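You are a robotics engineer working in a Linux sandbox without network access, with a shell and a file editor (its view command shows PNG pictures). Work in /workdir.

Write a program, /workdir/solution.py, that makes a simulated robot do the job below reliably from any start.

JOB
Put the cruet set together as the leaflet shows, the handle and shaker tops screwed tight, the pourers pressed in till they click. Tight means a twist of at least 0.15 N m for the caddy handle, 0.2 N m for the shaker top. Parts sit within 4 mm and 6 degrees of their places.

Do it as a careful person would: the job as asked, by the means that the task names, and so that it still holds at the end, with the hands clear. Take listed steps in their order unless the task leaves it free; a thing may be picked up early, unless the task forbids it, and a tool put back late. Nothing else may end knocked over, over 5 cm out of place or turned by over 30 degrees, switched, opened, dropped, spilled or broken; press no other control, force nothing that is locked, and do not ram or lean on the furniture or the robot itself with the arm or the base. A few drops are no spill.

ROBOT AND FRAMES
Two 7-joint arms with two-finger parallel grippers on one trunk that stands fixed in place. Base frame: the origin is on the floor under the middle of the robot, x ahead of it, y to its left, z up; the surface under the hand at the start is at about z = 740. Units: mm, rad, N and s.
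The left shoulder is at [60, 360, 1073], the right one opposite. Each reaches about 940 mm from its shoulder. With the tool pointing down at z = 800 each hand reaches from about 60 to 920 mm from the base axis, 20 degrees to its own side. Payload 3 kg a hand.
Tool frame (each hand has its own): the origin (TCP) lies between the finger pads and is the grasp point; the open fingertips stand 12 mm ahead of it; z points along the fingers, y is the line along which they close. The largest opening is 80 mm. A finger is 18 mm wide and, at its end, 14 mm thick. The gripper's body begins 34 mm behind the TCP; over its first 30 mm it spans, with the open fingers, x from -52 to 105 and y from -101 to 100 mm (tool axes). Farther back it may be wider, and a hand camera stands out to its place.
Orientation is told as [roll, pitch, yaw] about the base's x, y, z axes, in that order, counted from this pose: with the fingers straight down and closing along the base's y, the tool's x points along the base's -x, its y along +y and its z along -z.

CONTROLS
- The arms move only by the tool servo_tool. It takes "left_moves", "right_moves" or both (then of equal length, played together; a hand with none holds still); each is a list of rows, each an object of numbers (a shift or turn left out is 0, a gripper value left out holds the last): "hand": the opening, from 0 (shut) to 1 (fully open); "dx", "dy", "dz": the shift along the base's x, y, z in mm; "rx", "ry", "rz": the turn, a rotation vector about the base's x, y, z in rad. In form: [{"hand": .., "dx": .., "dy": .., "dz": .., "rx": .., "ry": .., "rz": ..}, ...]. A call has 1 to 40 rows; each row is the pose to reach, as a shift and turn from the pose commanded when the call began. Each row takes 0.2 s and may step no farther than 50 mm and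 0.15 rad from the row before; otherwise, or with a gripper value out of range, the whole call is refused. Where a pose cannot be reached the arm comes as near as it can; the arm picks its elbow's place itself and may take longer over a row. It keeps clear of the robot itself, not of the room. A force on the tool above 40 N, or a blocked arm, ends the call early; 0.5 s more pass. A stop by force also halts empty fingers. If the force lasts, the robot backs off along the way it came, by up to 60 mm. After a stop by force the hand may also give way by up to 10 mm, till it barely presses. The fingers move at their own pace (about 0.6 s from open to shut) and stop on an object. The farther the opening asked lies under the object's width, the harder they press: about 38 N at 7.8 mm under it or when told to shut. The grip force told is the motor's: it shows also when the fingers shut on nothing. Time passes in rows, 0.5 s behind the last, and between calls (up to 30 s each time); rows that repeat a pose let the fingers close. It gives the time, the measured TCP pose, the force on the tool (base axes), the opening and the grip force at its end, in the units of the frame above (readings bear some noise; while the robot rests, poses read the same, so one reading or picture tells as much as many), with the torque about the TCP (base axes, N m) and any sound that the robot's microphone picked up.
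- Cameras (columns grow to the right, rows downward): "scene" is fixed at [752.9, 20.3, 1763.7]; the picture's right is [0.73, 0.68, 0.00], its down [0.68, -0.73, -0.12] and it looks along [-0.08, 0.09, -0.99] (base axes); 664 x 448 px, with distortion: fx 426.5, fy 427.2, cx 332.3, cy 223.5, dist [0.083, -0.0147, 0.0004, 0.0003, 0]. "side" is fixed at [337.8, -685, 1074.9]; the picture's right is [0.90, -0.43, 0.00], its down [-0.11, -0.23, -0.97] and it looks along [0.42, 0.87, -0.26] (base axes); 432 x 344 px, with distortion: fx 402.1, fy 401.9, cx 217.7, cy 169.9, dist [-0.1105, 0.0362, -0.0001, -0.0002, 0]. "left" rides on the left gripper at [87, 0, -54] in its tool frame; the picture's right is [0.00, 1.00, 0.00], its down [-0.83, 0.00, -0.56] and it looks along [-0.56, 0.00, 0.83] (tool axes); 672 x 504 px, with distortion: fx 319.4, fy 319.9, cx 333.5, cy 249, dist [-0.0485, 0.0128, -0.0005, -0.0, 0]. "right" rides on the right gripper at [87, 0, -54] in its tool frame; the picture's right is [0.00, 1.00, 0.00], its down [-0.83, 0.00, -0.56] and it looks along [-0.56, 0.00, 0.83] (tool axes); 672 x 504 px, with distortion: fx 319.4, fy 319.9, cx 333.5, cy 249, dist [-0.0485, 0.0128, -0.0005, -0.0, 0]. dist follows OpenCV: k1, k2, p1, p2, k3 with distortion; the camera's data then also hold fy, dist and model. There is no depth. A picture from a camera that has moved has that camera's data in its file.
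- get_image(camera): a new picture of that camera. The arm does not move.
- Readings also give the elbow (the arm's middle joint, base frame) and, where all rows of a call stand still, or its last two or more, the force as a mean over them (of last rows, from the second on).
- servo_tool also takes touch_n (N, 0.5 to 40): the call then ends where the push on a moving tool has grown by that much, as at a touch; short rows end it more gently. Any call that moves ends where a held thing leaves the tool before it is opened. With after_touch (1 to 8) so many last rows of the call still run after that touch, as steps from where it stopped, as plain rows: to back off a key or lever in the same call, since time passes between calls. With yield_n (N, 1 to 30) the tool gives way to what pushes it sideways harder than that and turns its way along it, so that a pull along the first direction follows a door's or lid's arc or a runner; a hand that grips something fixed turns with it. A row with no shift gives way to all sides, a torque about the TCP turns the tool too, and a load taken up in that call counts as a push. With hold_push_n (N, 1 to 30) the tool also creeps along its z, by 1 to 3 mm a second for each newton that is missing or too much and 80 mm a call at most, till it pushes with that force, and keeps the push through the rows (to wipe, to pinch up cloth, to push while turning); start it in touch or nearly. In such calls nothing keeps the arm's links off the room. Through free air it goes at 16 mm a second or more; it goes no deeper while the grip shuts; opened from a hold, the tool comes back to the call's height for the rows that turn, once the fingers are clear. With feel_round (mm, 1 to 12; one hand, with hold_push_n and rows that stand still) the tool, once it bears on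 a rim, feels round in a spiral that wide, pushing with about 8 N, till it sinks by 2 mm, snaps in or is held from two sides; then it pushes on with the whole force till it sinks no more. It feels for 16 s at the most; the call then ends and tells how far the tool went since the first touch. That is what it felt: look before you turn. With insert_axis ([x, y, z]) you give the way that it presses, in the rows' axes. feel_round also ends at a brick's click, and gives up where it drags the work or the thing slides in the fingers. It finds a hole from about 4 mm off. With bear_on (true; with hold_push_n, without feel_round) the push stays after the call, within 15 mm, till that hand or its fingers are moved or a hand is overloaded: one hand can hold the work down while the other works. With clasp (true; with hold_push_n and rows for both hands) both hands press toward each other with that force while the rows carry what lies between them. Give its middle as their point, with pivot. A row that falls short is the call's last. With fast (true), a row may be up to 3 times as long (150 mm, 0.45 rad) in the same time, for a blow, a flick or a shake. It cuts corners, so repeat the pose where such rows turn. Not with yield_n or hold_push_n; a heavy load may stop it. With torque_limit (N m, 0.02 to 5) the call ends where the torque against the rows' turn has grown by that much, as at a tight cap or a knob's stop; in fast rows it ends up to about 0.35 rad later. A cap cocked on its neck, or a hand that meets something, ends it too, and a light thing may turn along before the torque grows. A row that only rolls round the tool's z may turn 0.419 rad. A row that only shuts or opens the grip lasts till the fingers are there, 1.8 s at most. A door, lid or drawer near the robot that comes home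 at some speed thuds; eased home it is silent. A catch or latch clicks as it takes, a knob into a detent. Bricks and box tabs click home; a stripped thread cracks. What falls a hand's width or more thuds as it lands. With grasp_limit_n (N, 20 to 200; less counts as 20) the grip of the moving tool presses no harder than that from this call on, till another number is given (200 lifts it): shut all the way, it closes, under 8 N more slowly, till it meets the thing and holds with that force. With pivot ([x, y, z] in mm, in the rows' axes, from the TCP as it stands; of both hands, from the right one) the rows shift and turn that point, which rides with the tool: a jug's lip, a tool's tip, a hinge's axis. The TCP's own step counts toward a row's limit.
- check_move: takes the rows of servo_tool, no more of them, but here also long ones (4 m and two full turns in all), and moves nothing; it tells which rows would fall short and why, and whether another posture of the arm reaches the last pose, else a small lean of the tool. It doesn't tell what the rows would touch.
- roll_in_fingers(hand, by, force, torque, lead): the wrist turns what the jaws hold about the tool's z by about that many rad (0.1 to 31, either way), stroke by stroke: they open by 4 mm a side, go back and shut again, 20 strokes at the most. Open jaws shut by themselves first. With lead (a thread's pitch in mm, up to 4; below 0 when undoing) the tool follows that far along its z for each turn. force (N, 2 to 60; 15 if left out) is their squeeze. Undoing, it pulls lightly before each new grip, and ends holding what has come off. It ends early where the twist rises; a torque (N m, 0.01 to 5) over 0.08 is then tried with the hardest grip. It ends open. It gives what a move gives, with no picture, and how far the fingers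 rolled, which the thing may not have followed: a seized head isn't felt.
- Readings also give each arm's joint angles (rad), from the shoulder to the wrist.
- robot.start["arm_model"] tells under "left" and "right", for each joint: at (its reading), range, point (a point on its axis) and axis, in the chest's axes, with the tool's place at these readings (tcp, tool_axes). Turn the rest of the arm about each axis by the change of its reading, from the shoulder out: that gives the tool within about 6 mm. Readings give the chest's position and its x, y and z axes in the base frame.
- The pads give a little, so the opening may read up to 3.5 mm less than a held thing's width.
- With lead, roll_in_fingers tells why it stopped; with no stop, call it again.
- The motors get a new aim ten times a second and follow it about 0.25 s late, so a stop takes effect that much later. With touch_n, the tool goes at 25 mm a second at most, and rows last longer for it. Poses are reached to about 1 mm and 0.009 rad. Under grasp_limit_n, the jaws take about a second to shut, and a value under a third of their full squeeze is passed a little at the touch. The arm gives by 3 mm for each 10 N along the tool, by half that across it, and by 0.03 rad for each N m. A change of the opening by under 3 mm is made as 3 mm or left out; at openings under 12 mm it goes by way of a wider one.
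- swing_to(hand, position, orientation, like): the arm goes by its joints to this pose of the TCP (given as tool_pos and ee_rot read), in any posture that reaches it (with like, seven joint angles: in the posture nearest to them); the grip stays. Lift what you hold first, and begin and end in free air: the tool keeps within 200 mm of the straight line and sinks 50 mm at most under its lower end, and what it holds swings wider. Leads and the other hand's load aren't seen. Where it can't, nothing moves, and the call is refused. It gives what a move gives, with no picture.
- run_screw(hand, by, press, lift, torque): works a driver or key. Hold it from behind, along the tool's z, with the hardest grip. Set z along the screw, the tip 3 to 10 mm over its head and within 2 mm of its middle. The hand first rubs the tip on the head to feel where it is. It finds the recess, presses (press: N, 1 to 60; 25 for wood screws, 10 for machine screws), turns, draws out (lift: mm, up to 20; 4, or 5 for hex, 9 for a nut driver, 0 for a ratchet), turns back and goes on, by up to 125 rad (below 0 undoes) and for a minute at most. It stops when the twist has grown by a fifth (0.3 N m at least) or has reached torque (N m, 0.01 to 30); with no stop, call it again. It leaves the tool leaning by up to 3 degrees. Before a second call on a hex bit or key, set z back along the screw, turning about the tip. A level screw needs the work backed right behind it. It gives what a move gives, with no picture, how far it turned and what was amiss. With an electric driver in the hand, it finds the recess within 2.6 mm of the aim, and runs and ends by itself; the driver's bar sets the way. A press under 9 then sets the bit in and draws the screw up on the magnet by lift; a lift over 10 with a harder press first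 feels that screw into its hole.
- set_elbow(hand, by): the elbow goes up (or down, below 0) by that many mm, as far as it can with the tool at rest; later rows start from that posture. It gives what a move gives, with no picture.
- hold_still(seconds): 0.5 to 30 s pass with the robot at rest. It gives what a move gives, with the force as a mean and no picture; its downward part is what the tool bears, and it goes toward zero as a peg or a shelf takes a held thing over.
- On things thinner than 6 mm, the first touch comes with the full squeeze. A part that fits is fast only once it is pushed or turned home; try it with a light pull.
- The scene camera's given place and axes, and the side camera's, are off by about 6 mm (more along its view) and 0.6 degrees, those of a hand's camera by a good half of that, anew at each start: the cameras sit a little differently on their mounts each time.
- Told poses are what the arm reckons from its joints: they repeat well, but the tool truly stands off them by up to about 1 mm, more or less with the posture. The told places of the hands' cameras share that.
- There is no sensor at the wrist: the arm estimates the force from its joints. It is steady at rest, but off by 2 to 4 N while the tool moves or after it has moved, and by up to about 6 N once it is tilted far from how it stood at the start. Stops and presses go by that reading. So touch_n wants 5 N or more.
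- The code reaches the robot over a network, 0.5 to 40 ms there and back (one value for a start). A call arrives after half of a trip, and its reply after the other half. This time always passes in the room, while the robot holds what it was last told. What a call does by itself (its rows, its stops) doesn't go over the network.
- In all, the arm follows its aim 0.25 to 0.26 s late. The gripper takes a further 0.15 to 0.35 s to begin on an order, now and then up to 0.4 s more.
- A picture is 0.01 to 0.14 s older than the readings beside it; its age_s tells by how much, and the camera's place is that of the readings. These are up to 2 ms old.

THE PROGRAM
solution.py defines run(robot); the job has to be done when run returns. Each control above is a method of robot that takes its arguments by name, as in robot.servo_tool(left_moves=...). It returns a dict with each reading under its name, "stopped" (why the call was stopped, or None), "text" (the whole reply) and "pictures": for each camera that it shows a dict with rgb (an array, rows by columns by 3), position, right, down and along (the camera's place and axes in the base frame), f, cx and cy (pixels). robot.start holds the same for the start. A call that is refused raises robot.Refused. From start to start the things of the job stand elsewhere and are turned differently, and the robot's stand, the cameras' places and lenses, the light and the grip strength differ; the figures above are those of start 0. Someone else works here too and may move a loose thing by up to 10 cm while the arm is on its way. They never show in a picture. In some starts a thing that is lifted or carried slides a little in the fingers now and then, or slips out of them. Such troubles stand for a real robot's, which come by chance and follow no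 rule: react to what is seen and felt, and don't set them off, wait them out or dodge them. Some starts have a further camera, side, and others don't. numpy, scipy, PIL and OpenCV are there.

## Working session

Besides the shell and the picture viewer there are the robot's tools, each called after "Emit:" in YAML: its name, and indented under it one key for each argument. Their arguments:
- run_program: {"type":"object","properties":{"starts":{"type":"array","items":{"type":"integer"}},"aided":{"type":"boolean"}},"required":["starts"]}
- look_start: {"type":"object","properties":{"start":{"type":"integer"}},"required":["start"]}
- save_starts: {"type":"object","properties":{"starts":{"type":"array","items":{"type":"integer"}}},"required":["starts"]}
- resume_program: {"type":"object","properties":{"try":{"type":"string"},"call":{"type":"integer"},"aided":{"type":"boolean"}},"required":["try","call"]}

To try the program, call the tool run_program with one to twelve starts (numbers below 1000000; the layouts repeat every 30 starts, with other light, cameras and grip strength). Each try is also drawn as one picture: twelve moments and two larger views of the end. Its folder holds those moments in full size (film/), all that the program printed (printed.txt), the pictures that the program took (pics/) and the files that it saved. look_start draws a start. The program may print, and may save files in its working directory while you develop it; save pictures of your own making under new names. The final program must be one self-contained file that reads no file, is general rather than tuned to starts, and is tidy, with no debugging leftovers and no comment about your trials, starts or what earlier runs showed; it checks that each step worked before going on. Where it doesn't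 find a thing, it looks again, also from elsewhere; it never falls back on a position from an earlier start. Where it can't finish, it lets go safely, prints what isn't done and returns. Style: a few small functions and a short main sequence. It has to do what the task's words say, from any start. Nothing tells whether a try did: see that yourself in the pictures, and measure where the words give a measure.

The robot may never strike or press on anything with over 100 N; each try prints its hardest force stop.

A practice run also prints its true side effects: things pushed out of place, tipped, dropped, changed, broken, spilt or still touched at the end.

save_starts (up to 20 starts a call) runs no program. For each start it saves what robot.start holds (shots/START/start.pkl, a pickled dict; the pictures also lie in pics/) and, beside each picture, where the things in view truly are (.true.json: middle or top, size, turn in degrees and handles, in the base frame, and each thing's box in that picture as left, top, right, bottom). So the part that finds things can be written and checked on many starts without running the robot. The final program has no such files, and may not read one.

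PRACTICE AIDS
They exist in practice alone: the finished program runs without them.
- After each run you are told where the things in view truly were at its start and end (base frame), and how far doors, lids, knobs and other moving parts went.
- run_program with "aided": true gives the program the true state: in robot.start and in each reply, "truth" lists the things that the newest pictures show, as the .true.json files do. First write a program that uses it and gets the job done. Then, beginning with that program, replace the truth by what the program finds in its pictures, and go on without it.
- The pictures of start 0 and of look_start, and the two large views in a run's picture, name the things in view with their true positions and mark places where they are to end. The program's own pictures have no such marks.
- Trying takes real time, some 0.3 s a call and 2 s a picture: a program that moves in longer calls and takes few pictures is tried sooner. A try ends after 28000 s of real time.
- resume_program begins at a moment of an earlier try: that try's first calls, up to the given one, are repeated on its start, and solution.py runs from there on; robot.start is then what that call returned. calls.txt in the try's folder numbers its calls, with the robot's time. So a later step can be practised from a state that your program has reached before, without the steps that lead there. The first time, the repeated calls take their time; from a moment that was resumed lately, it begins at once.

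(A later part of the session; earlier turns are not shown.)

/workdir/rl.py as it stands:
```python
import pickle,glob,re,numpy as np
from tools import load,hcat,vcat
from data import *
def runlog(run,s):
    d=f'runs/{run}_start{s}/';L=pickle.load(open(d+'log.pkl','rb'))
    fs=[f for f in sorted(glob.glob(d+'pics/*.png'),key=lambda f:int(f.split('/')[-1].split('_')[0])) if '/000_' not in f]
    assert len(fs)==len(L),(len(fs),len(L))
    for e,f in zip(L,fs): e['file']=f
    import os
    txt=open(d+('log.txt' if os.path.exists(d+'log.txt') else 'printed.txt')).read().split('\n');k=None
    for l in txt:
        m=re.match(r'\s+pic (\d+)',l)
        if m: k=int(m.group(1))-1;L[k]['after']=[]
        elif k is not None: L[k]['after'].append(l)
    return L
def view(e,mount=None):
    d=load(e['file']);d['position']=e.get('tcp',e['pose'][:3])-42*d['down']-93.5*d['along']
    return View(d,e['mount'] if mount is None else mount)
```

Emit:
run_program:
  starts: [311,327,307,303,305,313,324,326,300,301,302,304]
  aided: true

```text
start 311: the program ran to its end; ended at 1474 s after 918 calls; force stops 0; side effects: none; picture: runs/029_start311/film.png
truly, at the start (base frame, mm): caddy base middle [718.0, 100.0, 774.0], turned 171.0 degrees; gallery plate middle [746.0, 433.0, 759.0], turned -86.0 degrees; oil bottle middle [852.0, -73.0, 806.0], turned 98.0 degrees; vinegar bottle middle [867.0, -172.0, 806.0], turned 98.0 degrees; shaker jar middle [778.0, -84.0, 790.0], turned 98.0 degrees; shaker jar middle [793.0, -183.0, 790.0], turned 98.0 degrees; caddy handle middle [860.0, 333.0, 804.0], turned 94.0 degrees; pourer middle [851.0, 485.0, 775.0], turned 94.0 degrees; pourer middle [856.0, 410.0, 775.0], turned 94.0 degrees; shaker top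 middle [708.0, -94.0, 754.0], turned 98.0 degrees; shaker top middle [722.0, -193.0, 754.0], turned 98.0 degrees; grey bottle tray middle [787.0, -133.0, 747.0], turned -82.0 degrees
truly, at the end (base frame, mm): caddy base middle [554.0, -8.0, 774.0], turned 106.0 degrees; gallery plate middle [555.0, -8.0, 794.0], turned -75.0 degrees; oil bottle middle [583.0, 38.0, 817.0], turned -38.0 degrees; vinegar bottle middle [527.0, -57.0, 817.0], turned 110.0 degrees; shaker jar middle [603.0, -35.0, 801.0], turned 23.0 degrees; shaker jar middle [507.0, 20.0, 801.0], turned -153.0 degrees; caddy handle middle [554.0, -8.0, 857.0], turned 96.0 degrees; pourer middle [527.0, -57.0, 892.0], turned 106.0 degrees; pourer middle [583.0, 38.0, 892.0], turned 96.0 degrees; shaker top middle [603.0, -35.0, 844.0], turned -158.0 degrees; shaker top middle [507.0, 20.0, 844.0], turned 26.0 degrees
Trouble: the base is not where it was
The cruet set is assembled.

start 327: the program ran to its end; ended at 1417 s after 880 calls; force stops 0; side effects: none; picture: runs/029_start327/film.png
truly, at the start (base frame, mm): caddy base middle [801.0, 127.0, 774.0], turned 108.0 degrees; gallery plate middle [753.0, 406.0, 759.0], turned -90.0 degrees; oil bottle middle [852.0, -56.0, 806.0], turned 92.0 degrees; vinegar bottle middle [855.0, -156.0, 806.0], turned 92.0 degrees; shaker jar middle [777.0, -58.0, 790.0], turned 92.0 degrees; shaker jar middle [780.0, -158.0, 790.0], turned 92.0 degrees; caddy handle middle [861.0, 300.0, 804.0], turned 90.0 degrees; pourer middle [861.0, 452.0, 775.0], turned 90.0 degrees; pourer middle [861.0, 377.0, 775.0], turned 90.0 degrees; shaker top middle [707.0, -60.0, 754.0], turned 92.0 degrees; shaker top middle [709.0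, -160.0, 754.0], turned 92.0 degrees; grey bottle tray middle [781.0, -108.0, 747.0], turned -88.0 degrees; grey caddy tray middle [778.0, 381.0, 750.0], turned -90.0 degrees
truly, at the end (base frame, mm): caddy base middle [534.0, -1.0, 774.0], turned 122.0 degrees; gallery plate middle [534.0, -1.0, 794.0], turned -59.0 degrees; oil bottle middle [548.0, 53.0, 817.0], turned 38.0 degrees; vinegar bottle middle [521.0, -53.0, 817.0], turned 115.0 degrees; shaker jar middle [588.0, -13.0, 801.0], turned 28.0 degrees; shaker jar middle [481.0, 14.0, 801.0], turned -165.0 degrees; caddy handle middle [534.0, -1.0, 857.0], turned 109.0 degrees; pourer middle [521.0, -53.0, 892.0], turned 114.0 degrees; pourer middle [548.0, 53.0, 892.0], turned 114.0 degrees; shaker top middle [588.0, -13.0, 844.0], turned -164.0 degrees; shaker top middle [481.0, 14.0, 844.0], turned 14.0 degrees
The cruet set is assembled.

start 307: the program ran to its end; ended at 1412 s after 878 calls; force stops 0; side effects: none; picture: runs/029_start307/film.png
truly, at the start (base frame, mm): caddy base middle [693.0, 115.0, 774.0], turned 3.0 degrees; gallery plate middle [701.0, 394.0, 759.0], turned -84.0 degrees; oil bottle middle [814.0, -52.0, 806.0], turned 95.0 degrees; vinegar bottle middle [823.0, -152.0, 806.0], turned 95.0 degrees; shaker jar middle [739.0, -59.0, 790.0], turned 95.0 degrees; shaker jar middle [749.0, -159.0, 790.0], turned 95.0 degrees; caddy handle middle [818.0, 298.0, 804.0], turned 96.0 degrees; pourer middle [804.0, 450.0, 775.0], turned 96.0 degrees; pourer middle [812.0, 375.0, 775.0], turned 96.0 degrees; shaker top middle [669.0, -66.0, 754.0], turned 95.0 degrees; shaker top middle [678.0, -166.0, 754.0], turned 95.0 degrees; grey bottle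 tray middle [746.0, -109.0, 747.0], turned -85.0 degrees
truly, at the end (base frame, mm): caddy base middle [504.0, -2.0, 774.0], turned 39.0 degrees; gallery plate middle [505.0, -2.0, 794.0], turned -51.0 degrees; oil bottle middle [511.0, 53.0, 817.0], turned 50.0 degrees; vinegar bottle middle [499.0, -57.0, 817.0], turned -137.0 degrees; shaker jar middle [560.0, -7.0, 801.0], turned 19.0 degrees; shaker jar middle [450.0, 5.0, 801.0], turned -140.0 degrees; caddy handle middle [504.0, -2.0, 857.0], turned 102.0 degrees; pourer middle [499.0, -57.0, 892.0], turned 132.0 degrees; pourer middle [511.0, 53.0, 892.0], turned 154.0 degrees; shaker top middle [560.0, -7.0, 844.0], turned -161.0 degrees; shaker top middle [450.0, 5.0, 844.0], turned 46.0 degrees
The cruet set is assembled.

start 303: the program ran to its end; ended at 1632 s after 1010 calls; force stops 0; side effects: none; picture: runs/029_start303/film.png
truly, at the start (base frame, mm): caddy base middle [556.0, -14.0, 774.0], turned 53.0 degrees; gallery plate middle [600.0, 257.0, 759.0], turned -94.0 degrees; oil bottle middle [717.0, -224.0, 806.0], turned 89.0 degrees; vinegar bottle middle [715.0, -324.0, 806.0], turned 89.0 degrees; shaker jar middle [642.0, -222.0, 790.0], turned 89.0 degrees; shaker jar middle [640.0, -322.0, 790.0], turned 89.0 degrees; caddy handle middle [700.0, 143.0, 804.0], turned 86.0 degrees; pourer middle [711.0, 295.0, 775.0], turned 86.0 degrees; pourer middle [706.0, 220.0, 775.0], turned 86.0 degrees; shaker top middle [571.0, -220.0, 754.0], turned 89.0 degrees; shaker top middle [569.0, -320.0, 754.0], turned 89.0 degrees; grey bottle tray middle [643.0, -272.0, 747.0], turned -91.0 degrees; grey caddy tray middle [623.0, 231.0, 750.0], turned -94.0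 degrees; tea towel middle [790.0, -549.0, 763.0], its own corners [[923.0, -462.0, 762.0], [906.0, -546.0, 741.0], [693.0, -586.0, 741.0], [814.0, -522.0, 785.0]], 24% lying open; cruet leaflet middle [891.0, -18.0, 873.0], turned -87.0 degrees
truly, at the end (base frame, mm): caddy base middle [357.0, -28.0, 774.0], turned 35.0 degrees; gallery plate middle [357.0, -29.0, 794.0], turned -55.0 degrees; oil bottle middle [366.0, 27.0, 817.0], turned 134.0 degrees; vinegar bottle middle [348.0, -84.0, 817.0], turned -38.0 degrees; shaker jar middle [411.0, -38.0, 801.0], turned 5.0 degrees; shaker jar middle [302.0, -20.0, 801.0], turned -141.0 degrees; caddy handle middle [357.0, -28.0, 857.0], turned 93.0 degrees; pourer middle [348.0, -84.0, 892.0], turned 117.0 degrees; pourer middle [366.0, 27.0, 892.0], turned 93.0 degrees; shaker top middle [411.0, -38.0, 844.0], turned -172.0 degrees; shaker top middle [302.0, -20.0, 844.0], turned 41.0 degrees; grey bottle tray middle [643.0, -272.0, 747.0], turned -91.0 degrees; grey caddy tray middle [623.0, 231.0, 750.0], turned -94.0 degrees
Trouble: the first jar slipped in the fingers
Trouble: the right hand fell short
The cruet set is assembled.

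start 305: the program ran to its end; ended at 1401 s after 881 calls; force stops 0; side effects: none; picture: runs/029_start305/film.png
truly, at the start (base frame, mm): caddy base middle [632.0, 88.0, 774.0], turned -178.0 degrees; gallery plate middle [606.0, 370.0, 759.0], turned -85.0 degrees; oil bottle middle [719.0, -106.0, 806.0], turned 91.0 degrees; vinegar bottle middle [721.0, -206.0, 806.0], turned 91.0 degrees; shaker jar middle [644.0, -107.0, 790.0], turned 91.0 degrees; shaker jar middle [646.0, -207.0, 790.0], turned 91.0 degrees; caddy handle middle [722.0, 272.0, 804.0], turned 95.0 degrees; pourer middle [710.0, 424.0, 775.0], turned 95.0 degrees; pourer middle [716.0, 349.0, 775.0], turned 95.0 degrees; shaker top middle [573.0, -108.0, 754.0], turned 91.0 degrees; shaker top middle [575.0, -208.0, 754.0], turned 91.0 degrees; grey bottle tray middle [647.0, -157.0, 747.0], turned -89.0 degrees; grey caddy tray middle [633.0, 347.0, 750.0], turned -85.0 degrees; cruet leaflet middle [913.0, 37.0, 873.0], turned -90.0 degrees
truly, at the end (base frame, mm): caddy base middle [402.0, 0.0, 774.0], turned 127.0 degrees; gallery plate middle [401.0, 0.0, 794.0], turned -53.0 degrees; oil bottle middle [408.0, 55.0, 817.0], turned 138.0 degrees; vinegar bottle middle [393.0, -55.0, 817.0], turned -35.0 degrees; shaker jar middle [456.0, -7.0, 801.0], turned 24.0 degrees; shaker jar middle [346.0, 8.0, 801.0], turned -168.0 degrees; caddy handle middle [402.0, 0.0, 857.0], turned 99.0 degrees; pourer middle [393.0, -55.0, 892.0], turned 131.0 degrees; pourer middle [408.0, 55.0, 892.0], turned 154.0 degrees; shaker top middle [456.0, -7.0, 844.0], turned -155.0 degrees; shaker top middle [346.0, 8.0, 844.0], turned 12.0 degrees; grey caddy tray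 middle [633.0, 347.0, 750.0], turned -85.0 degrees
The cruet set is assembled.

start 313: the program ran to its end; ended at 1381 s after 874 calls; force stops 0; side effects: none; picture: runs/029_start313/film.png
truly, at the start (base frame, mm): caddy base middle [575.0, 9.0, 774.0], turned 33.0 degrees; gallery plate middle [600.0, 293.0, 759.0], turned -83.0 degrees; oil bottle middle [726.0, -181.0, 806.0], turned 90.0 degrees; vinegar bottle middle [725.0, -281.0, 806.0], turned 90.0 degrees; shaker jar middle [651.0, -181.0, 790.0], turned 90.0 degrees; shaker jar middle [650.0, -281.0, 790.0], turned 90.0 degrees; caddy handle middle [718.0, 199.0, 804.0], turned 97.0 degrees; pourer middle [702.0, 350.0, 775.0], turned 97.0 degrees; pourer middle [710.0, 275.0, 775.0], turned 97.0 degrees; shaker top middle [580.0, -180.0, 754.0], turned 90.0 degrees; shaker top middle [579.0, -280.0, 754.0], turned 90.0 degrees; grey bottle tray middle [653.0, -231.0, 747.0], turned -90.0 degrees; grey caddy tray middle [627.0, 271.0, 750.0], turned -83.0 degrees; tea towel middle [790.0, -499.0, 763.0], its own corners [[923.0, -412.0, 762.0], [906.0, -496.0, 741.0], [693.0, -536.0, 741.0], [814.0, -472.0, 785.0]], 24% lying open
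truly, at the end (base frame, mm): caddy base middle [411.0, -2.0, 774.0], turned 32.0 degrees; gallery plate middle [411.0, -2.0, 794.0], turned -57.0 degrees; oil bottle middle [423.0, 51.0, 817.0], turned 136.0 degrees; vinegar bottle middle [398.0, -56.0, 817.0], turned -39.0 degrees; shaker jar middle [465.0, -13.0, 801.0], turned 35.0 degrees; shaker jar middle [357.0, 9.0, 801.0], turned 179.0 degrees; caddy handle middle [411.0, -2.0, 857.0], turned 103.0 degrees; pourer middle [398.0, -56.0, 892.0], turned 124.0 degrees; pourer middle [423.0, 51.0, 892.0], turned 157.0 degrees; shaker top middle [465.0, -13.0, 844.0], turned -142.0 degrees; shaker top middle [357.0, 9.0, 844.0], turned 3.0 degrees; grey caddy tray middle [627.0, 270.0, 750.0], turned -84.0 degrees; grey bottle tray middle [653.0, -231.0, 747.0], turned -90.0 degrees
The cruet set is assembled.

start 324: the program ran to its end; ended at 1413 s after 881 calls; force stops 0; side effects: none; picture: runs/029_start324/film.png
truly, at the start (base frame, mm): caddy base middle [673.0, -58.0, 774.0], turned 103.0 degrees; gallery plate middle [710.0, 190.0, 759.0], turned -90.0 degrees; oil bottle middle [821.0, -279.0, 806.0], turned 82.0 degrees; vinegar bottle middle [808.0, -378.0, 806.0], turned 82.0 degrees; shaker jar middle [747.0, -269.0, 790.0], turned 82.0 degrees; shaker jar middle [734.0, -368.0, 790.0], turned 82.0 degrees; caddy handle middle [817.0, 83.0, 804.0], turned 90.0 degrees; pourer middle [818.0, 235.0, 775.0], turned 90.0 degrees; pourer middle [818.0, 160.0, 775.0], turned 90.0 degrees; shaker top middle [677.0, -259.0, 754.0], turned 82.0 degrees; shaker top middle [663.0, -358.0, 754.0], turned 82.0 degrees; grey caddy tray middle [735.0, 165.0, 750.0],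 turned -90.0 degrees; grey bottle tray middle [742.0, -318.0, 747.0], turned -98.0 degrees
truly, at the end (base frame, mm): caddy base middle [496.0, 1.0, 774.0], turned 116.0 degrees; gallery plate middle [495.0, 0.0, 794.0], turned -64.0 degrees; oil bottle middle [514.0, 53.0, 817.0], turned 116.0 degrees; vinegar bottle middle [477.0, -52.0, 817.0], turned -56.0 degrees; shaker jar middle [547.0, -18.0, 801.0], turned 31.0 degrees; shaker jar middle [443.0, 19.0, 801.0], turned 176.0 degrees; caddy handle middle [496.0, 1.0, 857.0], turned 97.0 degrees; pourer middle [477.0, -52.0, 892.0], turned 113.0 degrees; pourer middle [514.0, 53.0, 892.0], turned 90.0 degrees; shaker top middle [547.0, -18.0, 844.0], turned -149.0 degrees; shaker top middle [443.0, 19.0, 844.0], turned 1.0 degrees
The cruet set is assembled.

start 326: the program ran to its end; ended at 1386 s after 862 calls; force stops 0; side effects: none; picture: runs/029_start326/film.png
truly, at the start (base frame, mm): caddy base middle [623.0, 73.0, 774.0], turned -83.0 degrees; gallery plate middle [612.0, 357.0, 759.0], turned -90.0 degrees; oil bottle middle [716.0, -132.0, 806.0], turned 88.0 degrees; vinegar bottle middle [713.0, -232.0, 806.0], turned 88.0 degrees; shaker jar middle [641.0, -129.0, 790.0], turned 88.0 degrees; shaker jar middle [638.0, -229.0, 790.0], turned 88.0 degrees; caddy handle middle [719.0, 249.0, 804.0], turned 90.0 degrees; pourer middle [720.0, 401.0, 775.0], turned 90.0 degrees; pourer middle [720.0, 326.0, 775.0], turned 90.0 degrees; shaker top middle [570.0, -127.0, 754.0], turned 88.0 degrees; shaker top middle [567.0, -227.0, 754.0], turned 88.0 degrees; grey bottle tray middle [642.0, -179.0, 747.0], turned -92.0 degrees; grey caddy tray middle [637.0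, 332.0, 750.0], turned -90.0 degrees
truly, at the end (base frame, mm): caddy base middle [396.0, -4.0, 774.0], turned -129.0 degrees; gallery plate middle [395.0, -4.0, 794.0], turned -39.0 degrees; oil bottle middle [389.0, 50.0, 817.0], turned 157.0 degrees; vinegar bottle middle [401.0, -60.0, 817.0], turned 42.0 degrees; shaker jar middle [450.0, 2.0, 801.0], turned 52.0 degrees; shaker jar middle [339.0, -10.0, 801.0], turned -129.0 degrees; caddy handle middle [396.0, -4.0, 857.0], turned 93.0 degrees; pourer middle [401.0, -60.0, 892.0], turned 55.0 degrees; pourer middle [389.0, 50.0, 892.0], turned 21.0 degrees; shaker top middle [450.0, 2.0, 844.0], turned -122.0 degrees; shaker top middle [339.0, -10.0, 844.0], turned 58.0 degrees; grey caddy tray middle [637.0, 332.0, 750.0], turned -90.0 degrees
The cruet set is assembled.

start 300: the program ran to its end; ended at 1376 s after 867 calls; force stops 0; side effects: none; picture: runs/029_start300/film.png
truly, at the start (base frame, mm): caddy base middle [659.0, 102.0, 774.0], turned 106.0 degrees; gallery plate middle [661.0, 377.0, 759.0], turned -83.0 degrees; oil bottle middle [778.0, -140.0, 806.0], turned 88.0 degrees; vinegar bottle middle [774.0, -240.0, 806.0], turned 88.0 degrees; shaker jar middle [703.0, -137.0, 790.0], turned 88.0 degrees; shaker jar middle [699.0, -237.0, 790.0], turned 88.0 degrees; caddy handle middle [780.0, 283.0, 804.0], turned 97.0 degrees; pourer middle [763.0, 434.0, 775.0], turned 97.0 degrees; pourer middle [771.0, 360.0, 775.0], turned 97.0 degrees; shaker top middle [632.0, -134.0, 754.0], turned 88.0 degrees; shaker top middle [628.0, -234.0, 754.0], turned 88.0 degrees; grey bottle tray middle [703.0, -187.0, 747.0], turned -92.0 degrees; grey caddy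 tray middle [688.0, 355.0, 750.0], turned -83.0 degrees; tea towel middle [840.0, -449.0, 763.0], its own corners [[973.0, -362.0, 762.0], [956.0, -446.0, 741.0], [743.0, -486.0, 741.0], [863.0, -422.0, 785.0]], 24% lying open; cruet leaflet middle [948.0, 173.0, 873.0], turned -90.0 degrees
truly, at the end (base frame, mm): caddy base middle [457.0, 0.0, 774.0], turned 141.0 degrees; gallery plate middle [456.0, 0.0, 794.0], turned -40.0 degrees; oil bottle middle [450.0, 54.0, 817.0], turned 146.0 degrees; vinegar bottle middle [461.0, -55.0, 817.0], turned 43.0 degrees; shaker jar middle [512.0, 6.0, 801.0], turned 42.0 degrees; shaker jar middle [401.0, -5.0, 801.0], turned -142.0 degrees; caddy handle middle [457.0, 0.0, 857.0], turned 114.0 degrees; pourer middle [461.0, -55.0, 892.0], turned 63.0 degrees; pourer middle [450.0, 54.0, 892.0], turned 86.0 degrees; shaker top middle [512.0, 6.0, 844.0], turned -138.0 degrees; shaker top middle [401.0, -5.0, 844.0], turned 47.0 degrees; grey caddy tray middle [688.0, 355.0, 750.0], turned -83.0 degrees
The cruet set is assembled.

start 301: the program ran to its end; ended at 1547 s after 961 calls; force stops 0; side effects: none; picture: runs/029_start301/film.png
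truly, at the start (base frame, mm): caddy base middle [791.0, 91.0, 774.0], turned -84.0 degrees; gallery plate middle [708.0, 363.0, 759.0], turned -103.0 degrees; oil bottle middle [802.0, -130.0, 806.0], turned 98.0 degrees; vinegar bottle middle [816.0, -229.0, 806.0], turned 98.0 degrees; shaker jar middle [728.0, -141.0, 790.0], turned 98.0 degrees; shaker jar middle [742.0, -240.0, 790.0], turned 98.0 degrees; caddy handle middle [788.0, 234.0, 804.0], turned 77.0 degrees; pourer middle [824.0, 382.0, 775.0], turned 77.0 degrees; pourer middle [807.0, 309.0, 775.0], turned 77.0 degrees; shaker top middle [657.0, -151.0, 754.0], turned 98.0 degrees; shaker top middle [671.0, -250.0, 754.0], turned 98.0 degrees; grey caddy tray middle [727.0, 333.0, 750.0], turned -103.0 degrees; grey bottle tray middle [737.0, -190.0, 747.0], turned -82.0 degrees; tea towel middle [890.0, -449.0, 763.0], its own corners [[1023.0, -362.0, 762.0], [1006.0, -446.0, 741.0], [793.0, -486.0, 741.0], [913.0, -422.0, 785.0]], 24% lying open
truly, at the end (base frame, mm): caddy base middle [485.0, -1.0, 774.0], turned -47.0 degrees; gallery plate middle [484.0, -1.0, 794.0], turned -47.0 degrees; oil bottle middle [487.0, 55.0, 817.0], turned 155.0 degrees; vinegar bottle middle [482.0, -57.0, 817.0], turned 45.0 degrees; shaker jar middle [540.0, -2.0, 801.0], turned 50.0 degrees; shaker jar middle [429.0, 2.0, 801.0], turned -137.0 degrees; caddy handle middle [485.0, -1.0, 857.0], turned 105.0 degrees; pourer middle [482.0, -57.0, 892.0], turned 157.0 degrees; pourer middle [487.0, 55.0, 892.0], turned 94.0 degrees; shaker top middle [540.0, -2.0, 844.0], turned -130.0 degrees; shaker top middle [429.0, 2.0, 844.0], turned 48.0 degrees
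Trouble: the pourer of the vinegar bottle slipped in the fingers
Trouble: the pourer of the vinegar bottle slipped in the fingers
The cruet set is assembled.

start 302: the program ran to its end; ended at 1405 s after 880 calls; force stops 0; side effects: none; picture: runs/029_start302/film.png
truly, at the start (base frame, mm): caddy base middle [692.0, -34.0, 774.0], turned -3.0 degrees; gallery plate middle [696.0, 220.0, 759.0], turned -75.0 degrees; oil bottle middle [809.0, -216.0, 806.0], turned 85.0 degrees; vinegar bottle middle [800.0, -316.0, 806.0], turned 85.0 degrees; shaker jar middle [734.0, -210.0, 790.0], turned 85.0 degrees; shaker jar middle [725.0, -309.0, 790.0], turned 85.0 degrees; caddy handle middle [826.0, 143.0, 804.0], turned 105.0 degrees; pourer middle [789.0, 290.0, 775.0], turned 105.0 degrees; pourer middle [808.0, 218.0, 775.0], turned 105.0 degrees; shaker top middle [663.0, -204.0, 754.0], turned 85.0 degrees; shaker top middle [655.0, -303.0, 754.0], turned 85.0 degrees; grey bottle tray middle [732.0, -260.0, 747.0], turned -95.0 degrees; grey caddy tray middle [726.0, 202.0, 750.0], turned -75.0 degrees
truly, at the end (base frame, mm): caddy base middle [486.0, -2.0, 774.0], turned -58.0 degrees; gallery plate middle [486.0, -2.0, 794.0], turned -58.0 degrees; oil bottle middle [498.0, 51.0, 817.0], turned 127.0 degrees; vinegar bottle middle [473.0, -55.0, 817.0], turned -53.0 degrees; shaker jar middle [539.0, -14.0, 801.0], turned 38.0 degrees; shaker jar middle [431.0, 11.0, 801.0], turned -147.0 degrees; caddy handle middle [486.0, -2.0, 857.0], turned 113.0 degrees; pourer middle [473.0, -55.0, 892.0], turned 138.0 degrees; pourer middle [498.0, 51.0, 892.0], turned 142.0 degrees; shaker top middle [539.0, -14.0,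 844.0], turned -141.0 degrees; shaker top middle [431.0, 11.0, 844.0], turned 39.0 degrees
The cruet set is assembled.

start 304: the program ran to its end; ended at 1458 s after 912 calls; force stops 0; side effects: none; picture: runs/029_start304/film.png
truly, at the start (base frame, mm): caddy base middle [643.0, 60.0, 774.0], turned -40.0 degrees; gallery plate middle [647.0, 362.0, 759.0], turned -75.0 degrees; oil bottle middle [750.0, -142.0, 806.0], turned 90.0 degrees; vinegar bottle middle [751.0, -242.0, 806.0], turned 90.0 degrees; shaker jar middle [675.0, -142.0, 790.0], turned 90.0 degrees; shaker jar middle [676.0, -242.0, 790.0], turned 90.0 degrees; caddy handle middle [777.0, 286.0, 804.0], turned 105.0 degrees; pourer middle [740.0, 433.0, 775.0], turned 105.0 degrees; pourer middle [759.0, 361.0, 775.0], turned 105.0 degrees; shaker top middle [604.0, -143.0, 754.0], turned 90.0 degrees; shaker top middle [605.0, -243.0, 754.0], turned 90.0 degrees; grey caddy tray middle [677.0, 344.0, 750.0], turned -75.0 degrees; grey bottle tray middle [678.0, -192.0, 747.0], turned -90.0 degrees
truly, at the end (base frame, mm): caddy base middle [427.0, -7.0, 774.0], turned -63.0 degrees; gallery plate middle [427.0, -7.0, 794.0], turned -63.0 degrees; oil bottle middle [443.0, 46.0, 817.0], turned 125.0 degrees; vinegar bottle middle [410.0, -60.0, 817.0], turned -32.0 degrees; shaker jar middle [479.0, -23.0, 801.0], turned 1.0 degrees; shaker jar middle [374.0, 10.0, 801.0], turned -150.0 degrees; caddy handle middle [427.0, -7.0, 857.0], turned 82.0 degrees; pourer middle [410.0, -60.0, 892.0], turned 127.0 degrees; pourer middle [443.0, 46.0, 892.0], turned 140.0 degrees; shaker top middle [479.0, -23.0, 844.0], turned -178.0 degrees; shaker top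 middle [374.0, 10.0, 844.0], turned 31.0 degrees; grey caddy tray middle [677.0, 344.0, 750.0], turned -75.0 degrees
Trouble: the vinegar bottle slipped in the fingers
The cruet set is assembled.
```

```bash
cd /workdir; python3 t12.py 029 311 327 307 303 305 313 324 326 300 301 302 304; python3 t21.py 029; cat t12.py
```

```text
311 handle: 0(0) [9N 172]172(0) [9N 172]343(1) [9N 172]515(0) [9N 172]684(2) [9N 172]856(0) [9N 172]1027(1) [9N 171]1197(1) [9N 172]1369(0) [9N 172]1539(1) [9N 171]1711(0) [9N 172]1883(0) [9N 172]2053(1) [9N 108]2163(-1) [9N 36]2171(10) [12N 3]2170(-3) [12N 2]2170(-2) [12N 28]2174(7) [12N 28]2174(9)
311 top of the first j: 0(0) [9N 63]62(1) [9N 63]125(0) [9N 63]186(2) [9N 63]248(1) [9N 63]311(0) [9N 63]373(1) [9N 63]436(0) [9N 63]497(2) [9N 48]530(15) [22N 4]539(-5) [22N 7]541(5) [22N 28]541(27) [22N 28]541(28)
311 top of the second : 0(0) 180(102) [9N 63]241(2) [9N 63]303(1) [9N 62]365(1) [9N 63]426(2) [9N 63]487(2) [9N 63]548(2) [9N 62]609(2) [9N 62]670(1) [9N 40]702(8) [22N 9]709(-2) [22N 16]714(5) [22N 28]720(22) [22N 28]720(28)
327 handle: 0(0) [9N 172]173(-1) [9N 172]344(0) [9N 172]515(0) [9N 172]687(0) [9N 171]859(0) [9N 172]1029(2) [9N 172]1202(-1) [9N 132]1333(1) [9N 171]1503(2) [9N 172]1675(0) [9N 172]1847(0) [9N 172]2019(0) [9N 149]2162(-1) [9N 2]2166(-3) [9N 1]2167(-1) [12N 1]2168(-2) [12N 6]2167(-1) [12N 28]2170(7) [12N 28]2173(8)
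327 top of the first j: 0(0) [9N 63]62(1) [9N 63]121(4) [9N 63]184(1) [9N 63]246(1) [9N 63]308(1) [9N 63]369(1) [9N 63]432(0) [9N 63]493(2) [9N 48]529(12) [22N 5]538(-4) [22N 10]540(7) [22N 29]540(28) [22N 28]540(29)
327 top of the second : 0(0) 169(98) [9N 63]230(2) [9N 63]289(4) [9N 63]351(1) [9N 63]411(3) [9N 63]471(3) [9N 62]531(2) [9N 62]591(3) [9N 63]653(1) [9N 41]691(3) [22N 9]703(-3) [22N 24]704(23) [22N 29]708(25) [22N 28]709(28)
307 handle: 0(0) [9N 172]171(0) [9N 172]343(0) [9N 171]514(1) [9N 19]533(0) [9N 172]706(0) [9N 172]876(1) [9N 172]1048(0) [9N 171]1220(0) [9N 171]1391(0) [9N 172]1562(0) [9N 171]1734(0) [9N 172]1906(0) [9N 172]2077(1) [9N 99]2178(-1) [9N 5]2183(-2) [12N 0]2183(-2) [12N 3]2184(-3) [12N 28]2186(4) [12N 28]2189(7)
307 top of the first j: 0(0) [9N 63]60(2) [9N 63]121(2) [9N 62]181(3) [9N 63]243(1) [9N 63]304(2) [9N 63]366(1) [9N 63]428(1) [9N 63]490(1) [9N 48]530(9) [22N 6]540(-4) [22N 28]539(29) [22N 1]539(1) [22N 28]539(27) [22N 28]539(27)
307 top of the second : 0(0) 180(79) [9N 63]240(3) [9N 63]301(2) [9N 63]361(2) [9N 63]423(2) [9N 63]485(1) [9N 63]546(2) [9N 63]608(1) [9N 63]669(2) [9N 47]702(14) [22N 10]711(2) [22N 5]713(2) [22N 29]713(23) [22N 28]714(25)
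303 handle: 0(0) [9N 172]172(0) [9N 172]344(0) [9N 172]516(0) [9N 172]688(0) [9N 172]860(0) [9N 172]1032(0) [9N 172]1204(0) [9N 172]1376(0) [9N 172]1547(0) [9N 172]1719(0) [9N 172]1890(0) [9N 172]2062(0) [9N 103]2163(-1) [9N 7]2166(-2) [9N 0]2166(1) [12N 3]2167(0) [12N 2]2167(-2) [12N 28]2169(6) [12N 28]2169(7)
303 top of the first j: 0(0) [9N 64]62(1) [9N 63]122(3) [9N 63]183(2) [9N 63]242(4) [9N 63]304(1) [9N 63]363(4) [9N 63]425(1) [9N 64]486(2) [9N 47]525(8) [22N 28]539(14) [22N 3]539(3) [22N 15]539(13) [22N 28]539(18) [22N 28]539(28)
303 top of the second : 0(0)
303 top of the second : 0(0) 189(75) 188(0) [9N 63]246(5) [9N 62]304(5) [9N 63]365(2) [9N 62]426(2) [9N 63]487(2) [9N 63]549(1) [9N 63]611(1) [9N 63]672(2) [9N 48]709(11) [22N 10]718(-2) [22N 11]719(1) [22N 29]720(14) [22N 28]721(27)
305 handle: 0(0) [9N 172]172(0) [9N 172]344(0) [9N 171]515(0) [9N 172]687(0) [9N 172]858(1) [9N 172]1029(1) [9N 172]1200(0) [9N 171]1372(0) [9N 172]1544(0) [9N 172]1716(0) [9N 171]1887(1) [9N 172]2058(0) [9N 111]2170(-1) [9N 15]2169(5) [9N 2]2170(0) [12N 1]2171(-2) [12N 0]2171(-1) [12N 28]2172(6) [12N 28]2173(6)
305 top of the first j: 0(0) [9N 63]60(3) [9N 63]122(1) [9N 63]183(2) [9N 63]244(2) [9N 63]304(3) [9N 63]364(3) [9N 63]425(2) [9N 63]487(1) [9N 46]522(12) [22N 14]531(5) [22N 13]538(2) [22N 28]538(28) [22N 29]538(26)
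305 top of the second : 0(0) 180(91) [9N 63]240(3) [9N 63]294(9) [9N 63]348(9) [9N 55]403(0) [9N 63]465(1) [9N 63]526(2) [9N 63]588(2) [9N 63]649(2) [9N 56]697(8) [22N 28]717(8) [22N 2]717(2) [22N 2]717(2) [22N 29]721(25) [22N 29]721(29)
313 handle: 0(0) [9N 172]170(1) [9N 172]342(0) [9N 172]513(1) [9N 172]684(0) [9N 172]856(0) [9N 172]1028(0) [9N 172]1200(0) [9N 172]1371(0) [9N 172]1543(0) [9N 172]1714(1) [9N 172]1885(0) [9N 172]2056(0) [9N 105]2163(-3) [9N 22]2166(9) [9N 5]2166(0) [12N 1]2166(-2) [12N 0]2166(-2) [12N 28]2167(7) [12N 28]2169(7)
313 top of the first j: 0(0) [9N 62]57(6) [9N 63]119(2) [9N 63]179(2) [9N 63]241(2) [9N 63]302(2) [9N 63]365(0) [9N 63]427(1) [9N 63]489(1) [9N 48]527(10) [22N 18]542(3) [22N 9]542(1) [22N 29]542(13) [22N 28]541(27)
313 top of the second : 0(0) 189(106) [9N 63]242(10) [9N 64]302(3) [9N 63]357(8) [9N 63]415(5) [9N 63]474(4) [9N 63]535(2) [9N 63]597(1) [9N 63]654(5) [9N 47]700(2) [22N 28]717(10) [22N 11]718(9) [22N 13]719(5) [22N 29]719(20) [22N 28]719(26)
324 handle: 0(0) [9N 172]172(0) [9N 172]344(0) [9N 172]516(0) [9N 171]687(0) [9N 172]858(0) [9N 172]1030(0) [9N 172]1202(0) [9N 172]1374(0) [9N 172]1545(0) [9N 171]1716(1) [9N 172]1887(1) [9N 172]2057(1) [9N 111]2168(-3) [9N 6]2169(7) [9N 8]2170(2) [12N 7]2170(-1) [12N 9]2171(0) [12N 27]2173(7) [12N 28]2174(4)
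324 top of the first j: 0(0) [9N 63]61(2) [9N 63]123(1) [9N 63]185(1) [9N 62]246(2) [9N 63]309(0) [9N 63]370(1) [9N 63]431(2) [9N 63]493(1) [9N 48]527(14) [22N 13]538(-2) [22N 6]540(-1) [22N 29]540(16) [22N 28]540(26)
324 top of the second : 0(0) 176(121) [9N 63]237(1) [9N 63]296(5) [9N 63]355(4) [9N 63]417(1) [9N 63]478(2) [9N 62]539(2) [9N 64]602(1) [9N 63]664(1) [9N 48]698(14) [22N 29]707(12) [22N 4]708(0) [22N 13]710(10) [22N 28]709(18) [22N 28]715(23)
326 handle: 0(0) [9N 172]172(-1) [9N 172]342(1) [9N 172]514(0) [9N 172]686(0) [9N 172]858(0) [9N 172]1030(0) [9N 172]1201(0) [9N 172]1373(0) [9N 172]1544(1) [9N 172]1716(0) [9N 172]1887(1) [9N 172]2057(1) [9N 116]2172(0) [9N 13]2179(1) [12N 1]2179(-4) [12N 2]2179(-5) [12N 28]2186(4) [12N 28]2187(3)
326 top of the first j: 0(0) [9N 63]59(3) [9N 63]120(2) [9N 62]182(1) [9N 63]245(0) [9N 63]307(1) [9N 63]369(1) [9N 63]432(0) [9N 63]494(1) [9N 48]530(12) [22N 10]539(1) [22N 9]539(3) [22N 29]540(16) [22N 28]540(27)
326 top of the second : 0(0) 184(107) [9N 64]239(8) [9N 63]301(1) [9N 63]362(3) [9N 63]424(1) [9N 63]481(5) [9N 63]544(1) [9N 63]604(2) [9N 62]663(4) [9N 48]704(7) [22N 11]715(0) [22N 5]716(0) [22N 29]715(19) [22N 28]718(24)
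300 handle: 0(0) [9N 172]171(0) [9N 172]342(1) [9N 172]514(0) [9N 172]685(0) [9N 172]857(0) [9N 172]1029(0) [9N 172]1201(0) [9N 172]1373(0) [9N 172]1545(0) [9N 172]1716(0) [9N 172]1888(0) [9N 172]2058(1) [9N 114]2176(-3) [9N 1]2182(-4) [12N 4]2182(0) [12N 1]2181(-2) [12N 28]2182(3) [12N 28]2183(1)
300 top of the first j: 0(0) [9N 63]58(5) [9N 64]118(4) [9N 62]179(2) [9N 63]241(0) [9N 63]303(2) [9N 63]364(1) [9N 62]425(2) [9N 63]487(1) [9N 48]528(7) [22N 19]540(6) [22N 17]540(9) [22N 28]540(24) [22N 29]540(20)
300 top of the second : 0(0) 181(97) [9N 63]239(5) [9N 62]299(3) [9N 63]358(4) [9N 62]420(1) [9N 62]481(2) [9N 62]543(1) [9N 62]604(2) [9N 62]663(3) [9N 50]699(14) [22N 11]710(-1) [22N 21]710(14) [22N 28]711(21) [22N 28]711(18)
301 handle: 0(0) [9N 172]171(0) [9N 172]344(0) [9N 171]515(0) [9N 172]687(0) [9N 172]859(0) [9N 171]1030(0) [9N 57]1087(0) [9N 172]1258(1) [9N 172]1430(0) [9N 172]1602(0) [9N 172]1773(0) [9N 172]1944(1) [9N 172]2116(0) [9N 44]2160(-4) [9N 3]2164(0) [9N 18]2167(4) [12N 1]2166(-4) [12N 7]2166(-1) [12N 28]2167(1) [12N 28]2169(5)
301 top of the first j: 0(0) [9N 63]57(5) [9N 63]119(1) [9N 62]180(2) [9N 63]242(1) [9N 64]304(1) [9N 63]366(1) [9N 63]429(1) [9N 63]490(2) [9N 48]525(12) [22N 29]533(12) [22N 8]534(1) [22N 9]535(1) [22N 29]539(13) [22N 29]540(24)
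301 top of the second : 0(0) 178(103) [9N 63]241(-1) [9N 63]303(1) [9N 63]362(4) [9N 63]423(2) [9N 63]483(3) [9N 63]543(3) [9N 63]604(2) [9N 63]664(3) [9N 43]703(4) [22N 22]712(5) [22N 12]712(10) [22N 28]715(21) [22N 28]715(27)
302 handle: 0(0) [9N 171]172(0) [9N 172]344(0) [9N 172]516(0) [9N 171]688(0) [9N 172]859(1) [9N 172]1030(0) [9N 172]1202(0) [9N 172]1374(0) [9N 172]1546(0) [9N 172]1716(1) [9N 171]1886(2) [9N 172]2058(0) [9N 104]2160(2) [9N 3]2162(-2) [9N 9]2167(0) [12N 0]2167(-5) [12N 2]2166(-1) [12N 28]2176(8) [12N 28]2176(8)
302 top of the first j: 0(0) [9N 63]61(2) [9N 63]122(3) [9N 63]183(2) [9N 63]244(-2) [9N 63]304(3) [9N 63]366(1) [9N 63]428(1) [9N 63]489(2) [9N 47]527(10) [22N 3]535(-5) [22N 5]540(-1) [22N 28]539(24) [22N 28]540(26)
302 top of the second : 0(0) 174(120) [9N 63]236(1) [9N 41]277(0) [9N 57]336(-1) [9N 63]398(1) [9N 63]459(2) [9N 63]518(4) [9N 63]579(2) [9N 63]640(2) [9N 63]694(9) [9N 10]699(5) [22N 3]705(-3) [22N 6]710(-2) [22N 28]715(18) [22N 29]715(27)
304 handle: 0(0) [9N 172]172(1) [9N 172]344(0) [9N 172]515(0) [9N 171]687(0) [9N 46]733(0) [9N 172]905(0) [9N 172]1076(0) [9N 172]1248(0) [9N 172]1420(0) [9N 172]1591(1) [9N 172]1762(0) [9N 172]1934(0) [9N 171]2105(0) [9N 68]2174(-1) [9N 2]2180(-4) [12N 0]2184(-3) [12N 1]2186(-1) [12N 28]2187(10) [12N 17]2192(6) [12N 27]2193(14)
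304 top of the first j: 0(0) [9N 62]59(4) [9N 63]122(0) [9N 63]183(2) [9N 63]245(1) [9N 62]307(1) [9N 63]371(0) [9N 63]432(1) [9N 63]494(1) [9N 48]530(12) [22N 15]540(5) [22N 21]540(18) [22N 28]540(29) [22N 28]541(28)
304 top of the second : 0(0) 180(78) [9N 63]242(1) [9N 63]304(1) [9N 63]365(2) [9N 63]427(1) [9N 62]487(3) [9N 63]549(1) [9N 63]610(2) [9N 63]672(1) [9N 49]702(19) [22N 10]714(-2) [22N 3]715(-3) [22N 28]720(19) [22N 28]719(29)base           FAIL           2 med 0.91 0.00 0.91 .. 0.91 029/311
base           g1            12 med 0.89 0.62 0.88 0.88 0.88 0.88 0.89 0.89 0.89 .. 0.9 029/311
base           g2            12 med 0.87 0.82 0.83 0.83 0.85 0.86 0.86 0.87 0.87 .. 0.89 029/305
base           g3            12 med 0.70 0.52 0.57 0.66 0.67 0.69 0.69 0.70 0.70 .. 0.73 029/304
base           load          12 med 0.70 0.66 0.66 0.67 0.68 0.68 0.69 0.70 0.70 .. 0.72 029/302
base           sight new      1 med 0.89 0.89 .. 0.89 029/311
base           sight re      12 med 0.87 0.85 0.86 0.86 0.86 0.87 0.87 0.87 0.87 .. 0.89 029/305
caddy                       246 med 0.64 0.41 0.42 0.42 0.42 0.43 0.44 0.44 0.44 .. 0.93 029/326
calib                        49 med 0.87 -0.02 0.67 0.82 0.83 0.84 0.84 0.84 0.85 .. 0.92 029/303
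gallery plate  g1            12 med 0.92 0.88 0.91 0.91 0.91 0.91 0.92 0.92 0.93 .. 0.94 029/305
gallery plate  g2            12 med 0.72 0.68 0.69 0.71 0.72 0.72 0.72 0.72 0.75 .. 0.76 029/305
gallery plate  g3            12 med 0.62 0.53 0.54 0.56 0.58 0.58 0.60 0.62 0.62 .. 0.66 029/304
gallery plate  load          13 med 0.58 0.53 0.53 0.53 0.54 0.57 0.58 0.58 0.58 .. 0.65 029/304
gallery plate  seat True     12 med 0.88 0.83 0.86 0.86 0.86 0.87 0.87 0.88 0.88 .. 0.9 029/305
gallery plate  sight new     12 med 0.93 0.90 0.92 0.92 0.92 0.93 0.93 0.93 0.93 .. 0.94 029/305
gallery plate  sight re      24 med 0.93 0.89 0.90 0.91 0.91 0.91 0.91 0.91 0.92 .. 0.95 029/305
handle         g1            12 med 0.73 0.66 0.68 0.69 0.72 0.72 0.72 0.73 0.73 .. 0.76 029/305
handle         g2            12 med 0.74 0.70 0.71 0.71 0.72 0.73 0.74 0.74 0.75 .. 0.81 029/305
handle         g3            12 med 0.70 0.64 0.66 0.68 0.69 0.69 0.69 0.70 0.72 .. 0.75 029/313
handle         load          12 med 0.63 0.59 0.61 0.61 0.61 0.61 0.61 0.63 0.63 .. 0.65 029/305
handle         regrip       215 med 0.70 0.62 0.62 0.62 0.63 0.64 0.64 0.64 0.65 .. 0.76 029/305
handle         seat True     12 med 0.68 0.64 0.65 0.67 0.67 0.68 0.68 0.68 0.70 .. 0.71 029/305
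handle         sight new     12 med 0.59 0.50 0.54 0.54 0.54 0.54 0.55 0.59 0.60 .. 0.64 029/327
handle         sight re      22 med 0.66 0.56 0.57 0.58 0.59 0.59 0.60 0.61 0.62 .. 0.71 029/324
jar            g1            25 med 0.63 0.51 0.51 0.52 0.53 0.57 0.58 0.59 0.59 .. 0.71 029/304
jar            g2            25 med 0.70 0.62 0.64 0.66 0.66 0.67 0.67 0.67 0.68 .. 0.76 029/326
jar            g3            25 med 0.66 0.58 0.59 0.59 0.60 0.61 0.62 0.63 0.64 .. 0.71 029/327
jar            load          24 med 0.64 0.53 0.56 0.57 0.57 0.58 0.61 0.61 0.61 .. 0.74 029/326
jar            seat False     1 med -0.05 -0.05 .. -0.05 029/303
jar            seat True     49 med 0.63 0.30 0.30 0.31 0.31 0.32 0.33 0.33 0.33 .. 0.71 029/303
jar            sight new     25 med 0.52 0.45 0.46 0.47 0.48 0.49 0.50 0.50 0.51 .. 0.61 029/326
jar            sight re      36 med 0.52 0.44 0.45 0.45 0.46 0.47 0.48 0.48 0.49 .. 0.6 029/326
oil bottle     g1            12 med 0.66 0.56 0.59 0.62 0.62 0.63 0.63 0.66 0.66 .. 0.74 029/326
oil bottle     g2            12 med 0.69 0.62 0.66 0.67 0.67 0.67 0.69 0.69 0.70 .. 0.78 029/326
oil bottle     g3            12 med 0.71 0.65 0.66 0.67 0.67 0.71 0.71 0.71 0.72 .. 0.76 029/327
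oil bottle     load          12 med 0.69 0.62 0.62 0.62 0.67 0.67 0.68 0.69 0.69 .. 0.75 029/304
oil bottle     seat True     24 med 0.54 0.45 0.47 0.47 0.49 0.49 0.50 0.50 0.51 .. 0.68 029/304
oil bottle     sight new     13 med 0.56 0.39 0.46 0.49 0.54 0.56 0.56 0.56 0.58 .. 0.64 029/311
oil bottle     sight re      36 med 0.63 0.56 0.57 0.57 0.58 0.59 0.60 0.60 0.60 .. 0.73 029/326
pourer         g1            26 med 0.64 0.56 0.58 0.58 0.60 0.61 0.61 0.61 0.62 .. 0.72 029/301
pourer         g2            26 med 0.65 0.59 0.61 0.61 0.61 0.62 0.62 0.62 0.62 .. 0.7 029/305
pourer         g3            26 med 0.44 0.37 0.39 0.40 0.41 0.41 0.41 0.42 0.43 .. 0.59 029/313
pourer         load          24 med 0.52 0.47 0.48 0.48 0.49 0.49 0.50 0.50 0.50 .. 0.65 029/301
pourer         seat False     2 med 0.11 0.09 0.11 .. 0.11 029/301
pourer         seat True     24 med 0.68 0.58 0.61 0.62 0.62 0.63 0.63 0.63 0.64 .. 0.77 029/311
pourer         sight new     26 med 0.45 0.39 0.41 0.42 0.42 0.43 0.43 0.43 0.43 .. 0.55 029/301
pourer         sight re      72 med 0.48 0.38 0.38 0.39 0.39 0.39 0.39 0.39 0.40 .. 0.56 029/304
top            g1            27 med 0.82 0.58 0.75 0.75 0.76 0.78 0.78 0.78 0.78 .. 0.87 029/303
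top            g2            27 med 0.74 0.57 0.65 0.67 0.68 0.68 0.68 0.69 0.69 .. 0.89 029/303
top            g3            27 med 0.71 0.30 0.57 0.58 0.59 0.62 0.64 0.65 0.66 .. 0.88 029/327
top            load          24 med 0.74 0.64 0.65 0.66 0.66 0.68 0.69 0.71 0.72 .. 0.79 029/307
top            regrip       295 med 0.78 0.67 0.68 0.68 0.68 0.68 0.68 0.68 0.69 .. 0.85 029/326
top            seat False     1 med 0.37 0.37 .. 0.37 029/303
top            seat True     24 med 0.81 0.51 0.52 0.56 0.57 0.58 0.60 0.61 0.61 .. 0.89 029/304
top            sight new     26 med 0.80 0.55 0.69 0.71 0.74 0.75 0.75 0.75 0.78 .. 0.86 029/303
top            sight re      85 med 0.80 0.70 0.70 0.70 0.72 0.72 0.72 0.74 0.75 .. 0.86 029/304
vinegar bottle g1            13 med 0.67 0.58 0.59 0.63 0.63 0.65 0.67 0.67 0.69 .. 0.73 029/326
vinegar bottle g2            13 med 0.73 0.67 0.67 0.67 0.68 0.69 0.70 0.73 0.73 .. 0.78 029/307
vinegar bottle g3            13 med 0.71 0.62 0.68 0.68 0.70 0.70 0.71 0.71 0.71 .. 0.77 029/327
vinegar bottle load          12 med 0.65 0.48 0.60 0.60 0.64 0.64 0.64 0.65 0.65 .. 0.75 029/304
vinegar bottle seat False     1 med 0.24 0.24 .. 0.24 029/304
vinegar bottle seat True     26 med 0.62 0.48 0.49 0.52 0.52 0.52 0.52 0.54 0.57 .. 0.69 029/326
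vinegar bottle sight new     13 med 0.61 0.55 0.57 0.59 0.60 0.60 0.61 0.61 0.62 .. 0.69 029/311
vinegar bottle sight re      48 med 0.66 0.53 0.54 0.57 0.57 0.58 0.58 0.58 0.59 .. 0.76 029/326
from rl import *
import sys
run=sys.argv[1]
for s in sys.argv[2:]:
    L=runlog(run,s);cur=None;out=''
    for e in L:
        if cur and e['truth']:
            nm,host=('caddy handle','caddy base') if cur=='handle' else ('shaker top','shaker jar')
            T=[t for t in e['truth'] if t['name']==nm and t['centre'][2]>830]
            p=[q for q in e['parts'] if q[0]==cur][0][1]
            if T:
                t=min(T,key=lambda t:span(np.array(t['centre'])-p));H=[h for h in e['truth'] if h['name']==host and span(np.array(h['centre'])-t['centre'])<5]
                if H:
                    rel=t['yaw']-H[0]['yaw']
                    if prev is None: tot=0
                    else: tot+=(prev[0]-rel+60)%360-60
                    if prev is None or rel!=prev[0] or pend: out+=f" {pend}{tot:.0f}({0 if prev is None else (prev[1]-H[0]['yaw']+180)%360-180:.0f})"
                    prev=(rel,H[0]['yaw']);pend=''
        for l in e['after']:
            if l.startswith('====='):
                n=' '.join(l.split()[1:-1]);cur=n if n[:3] in('top','han') else None;prev=None;pend=''
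                if cur: out+=f'\n{s} {cur[:18]}:'
            if 'stroke' in l: pend=f'[{l.split()[2]}N {np.degrees(float(l.split()[3])):.0f}]'
    print(out,end='')
```

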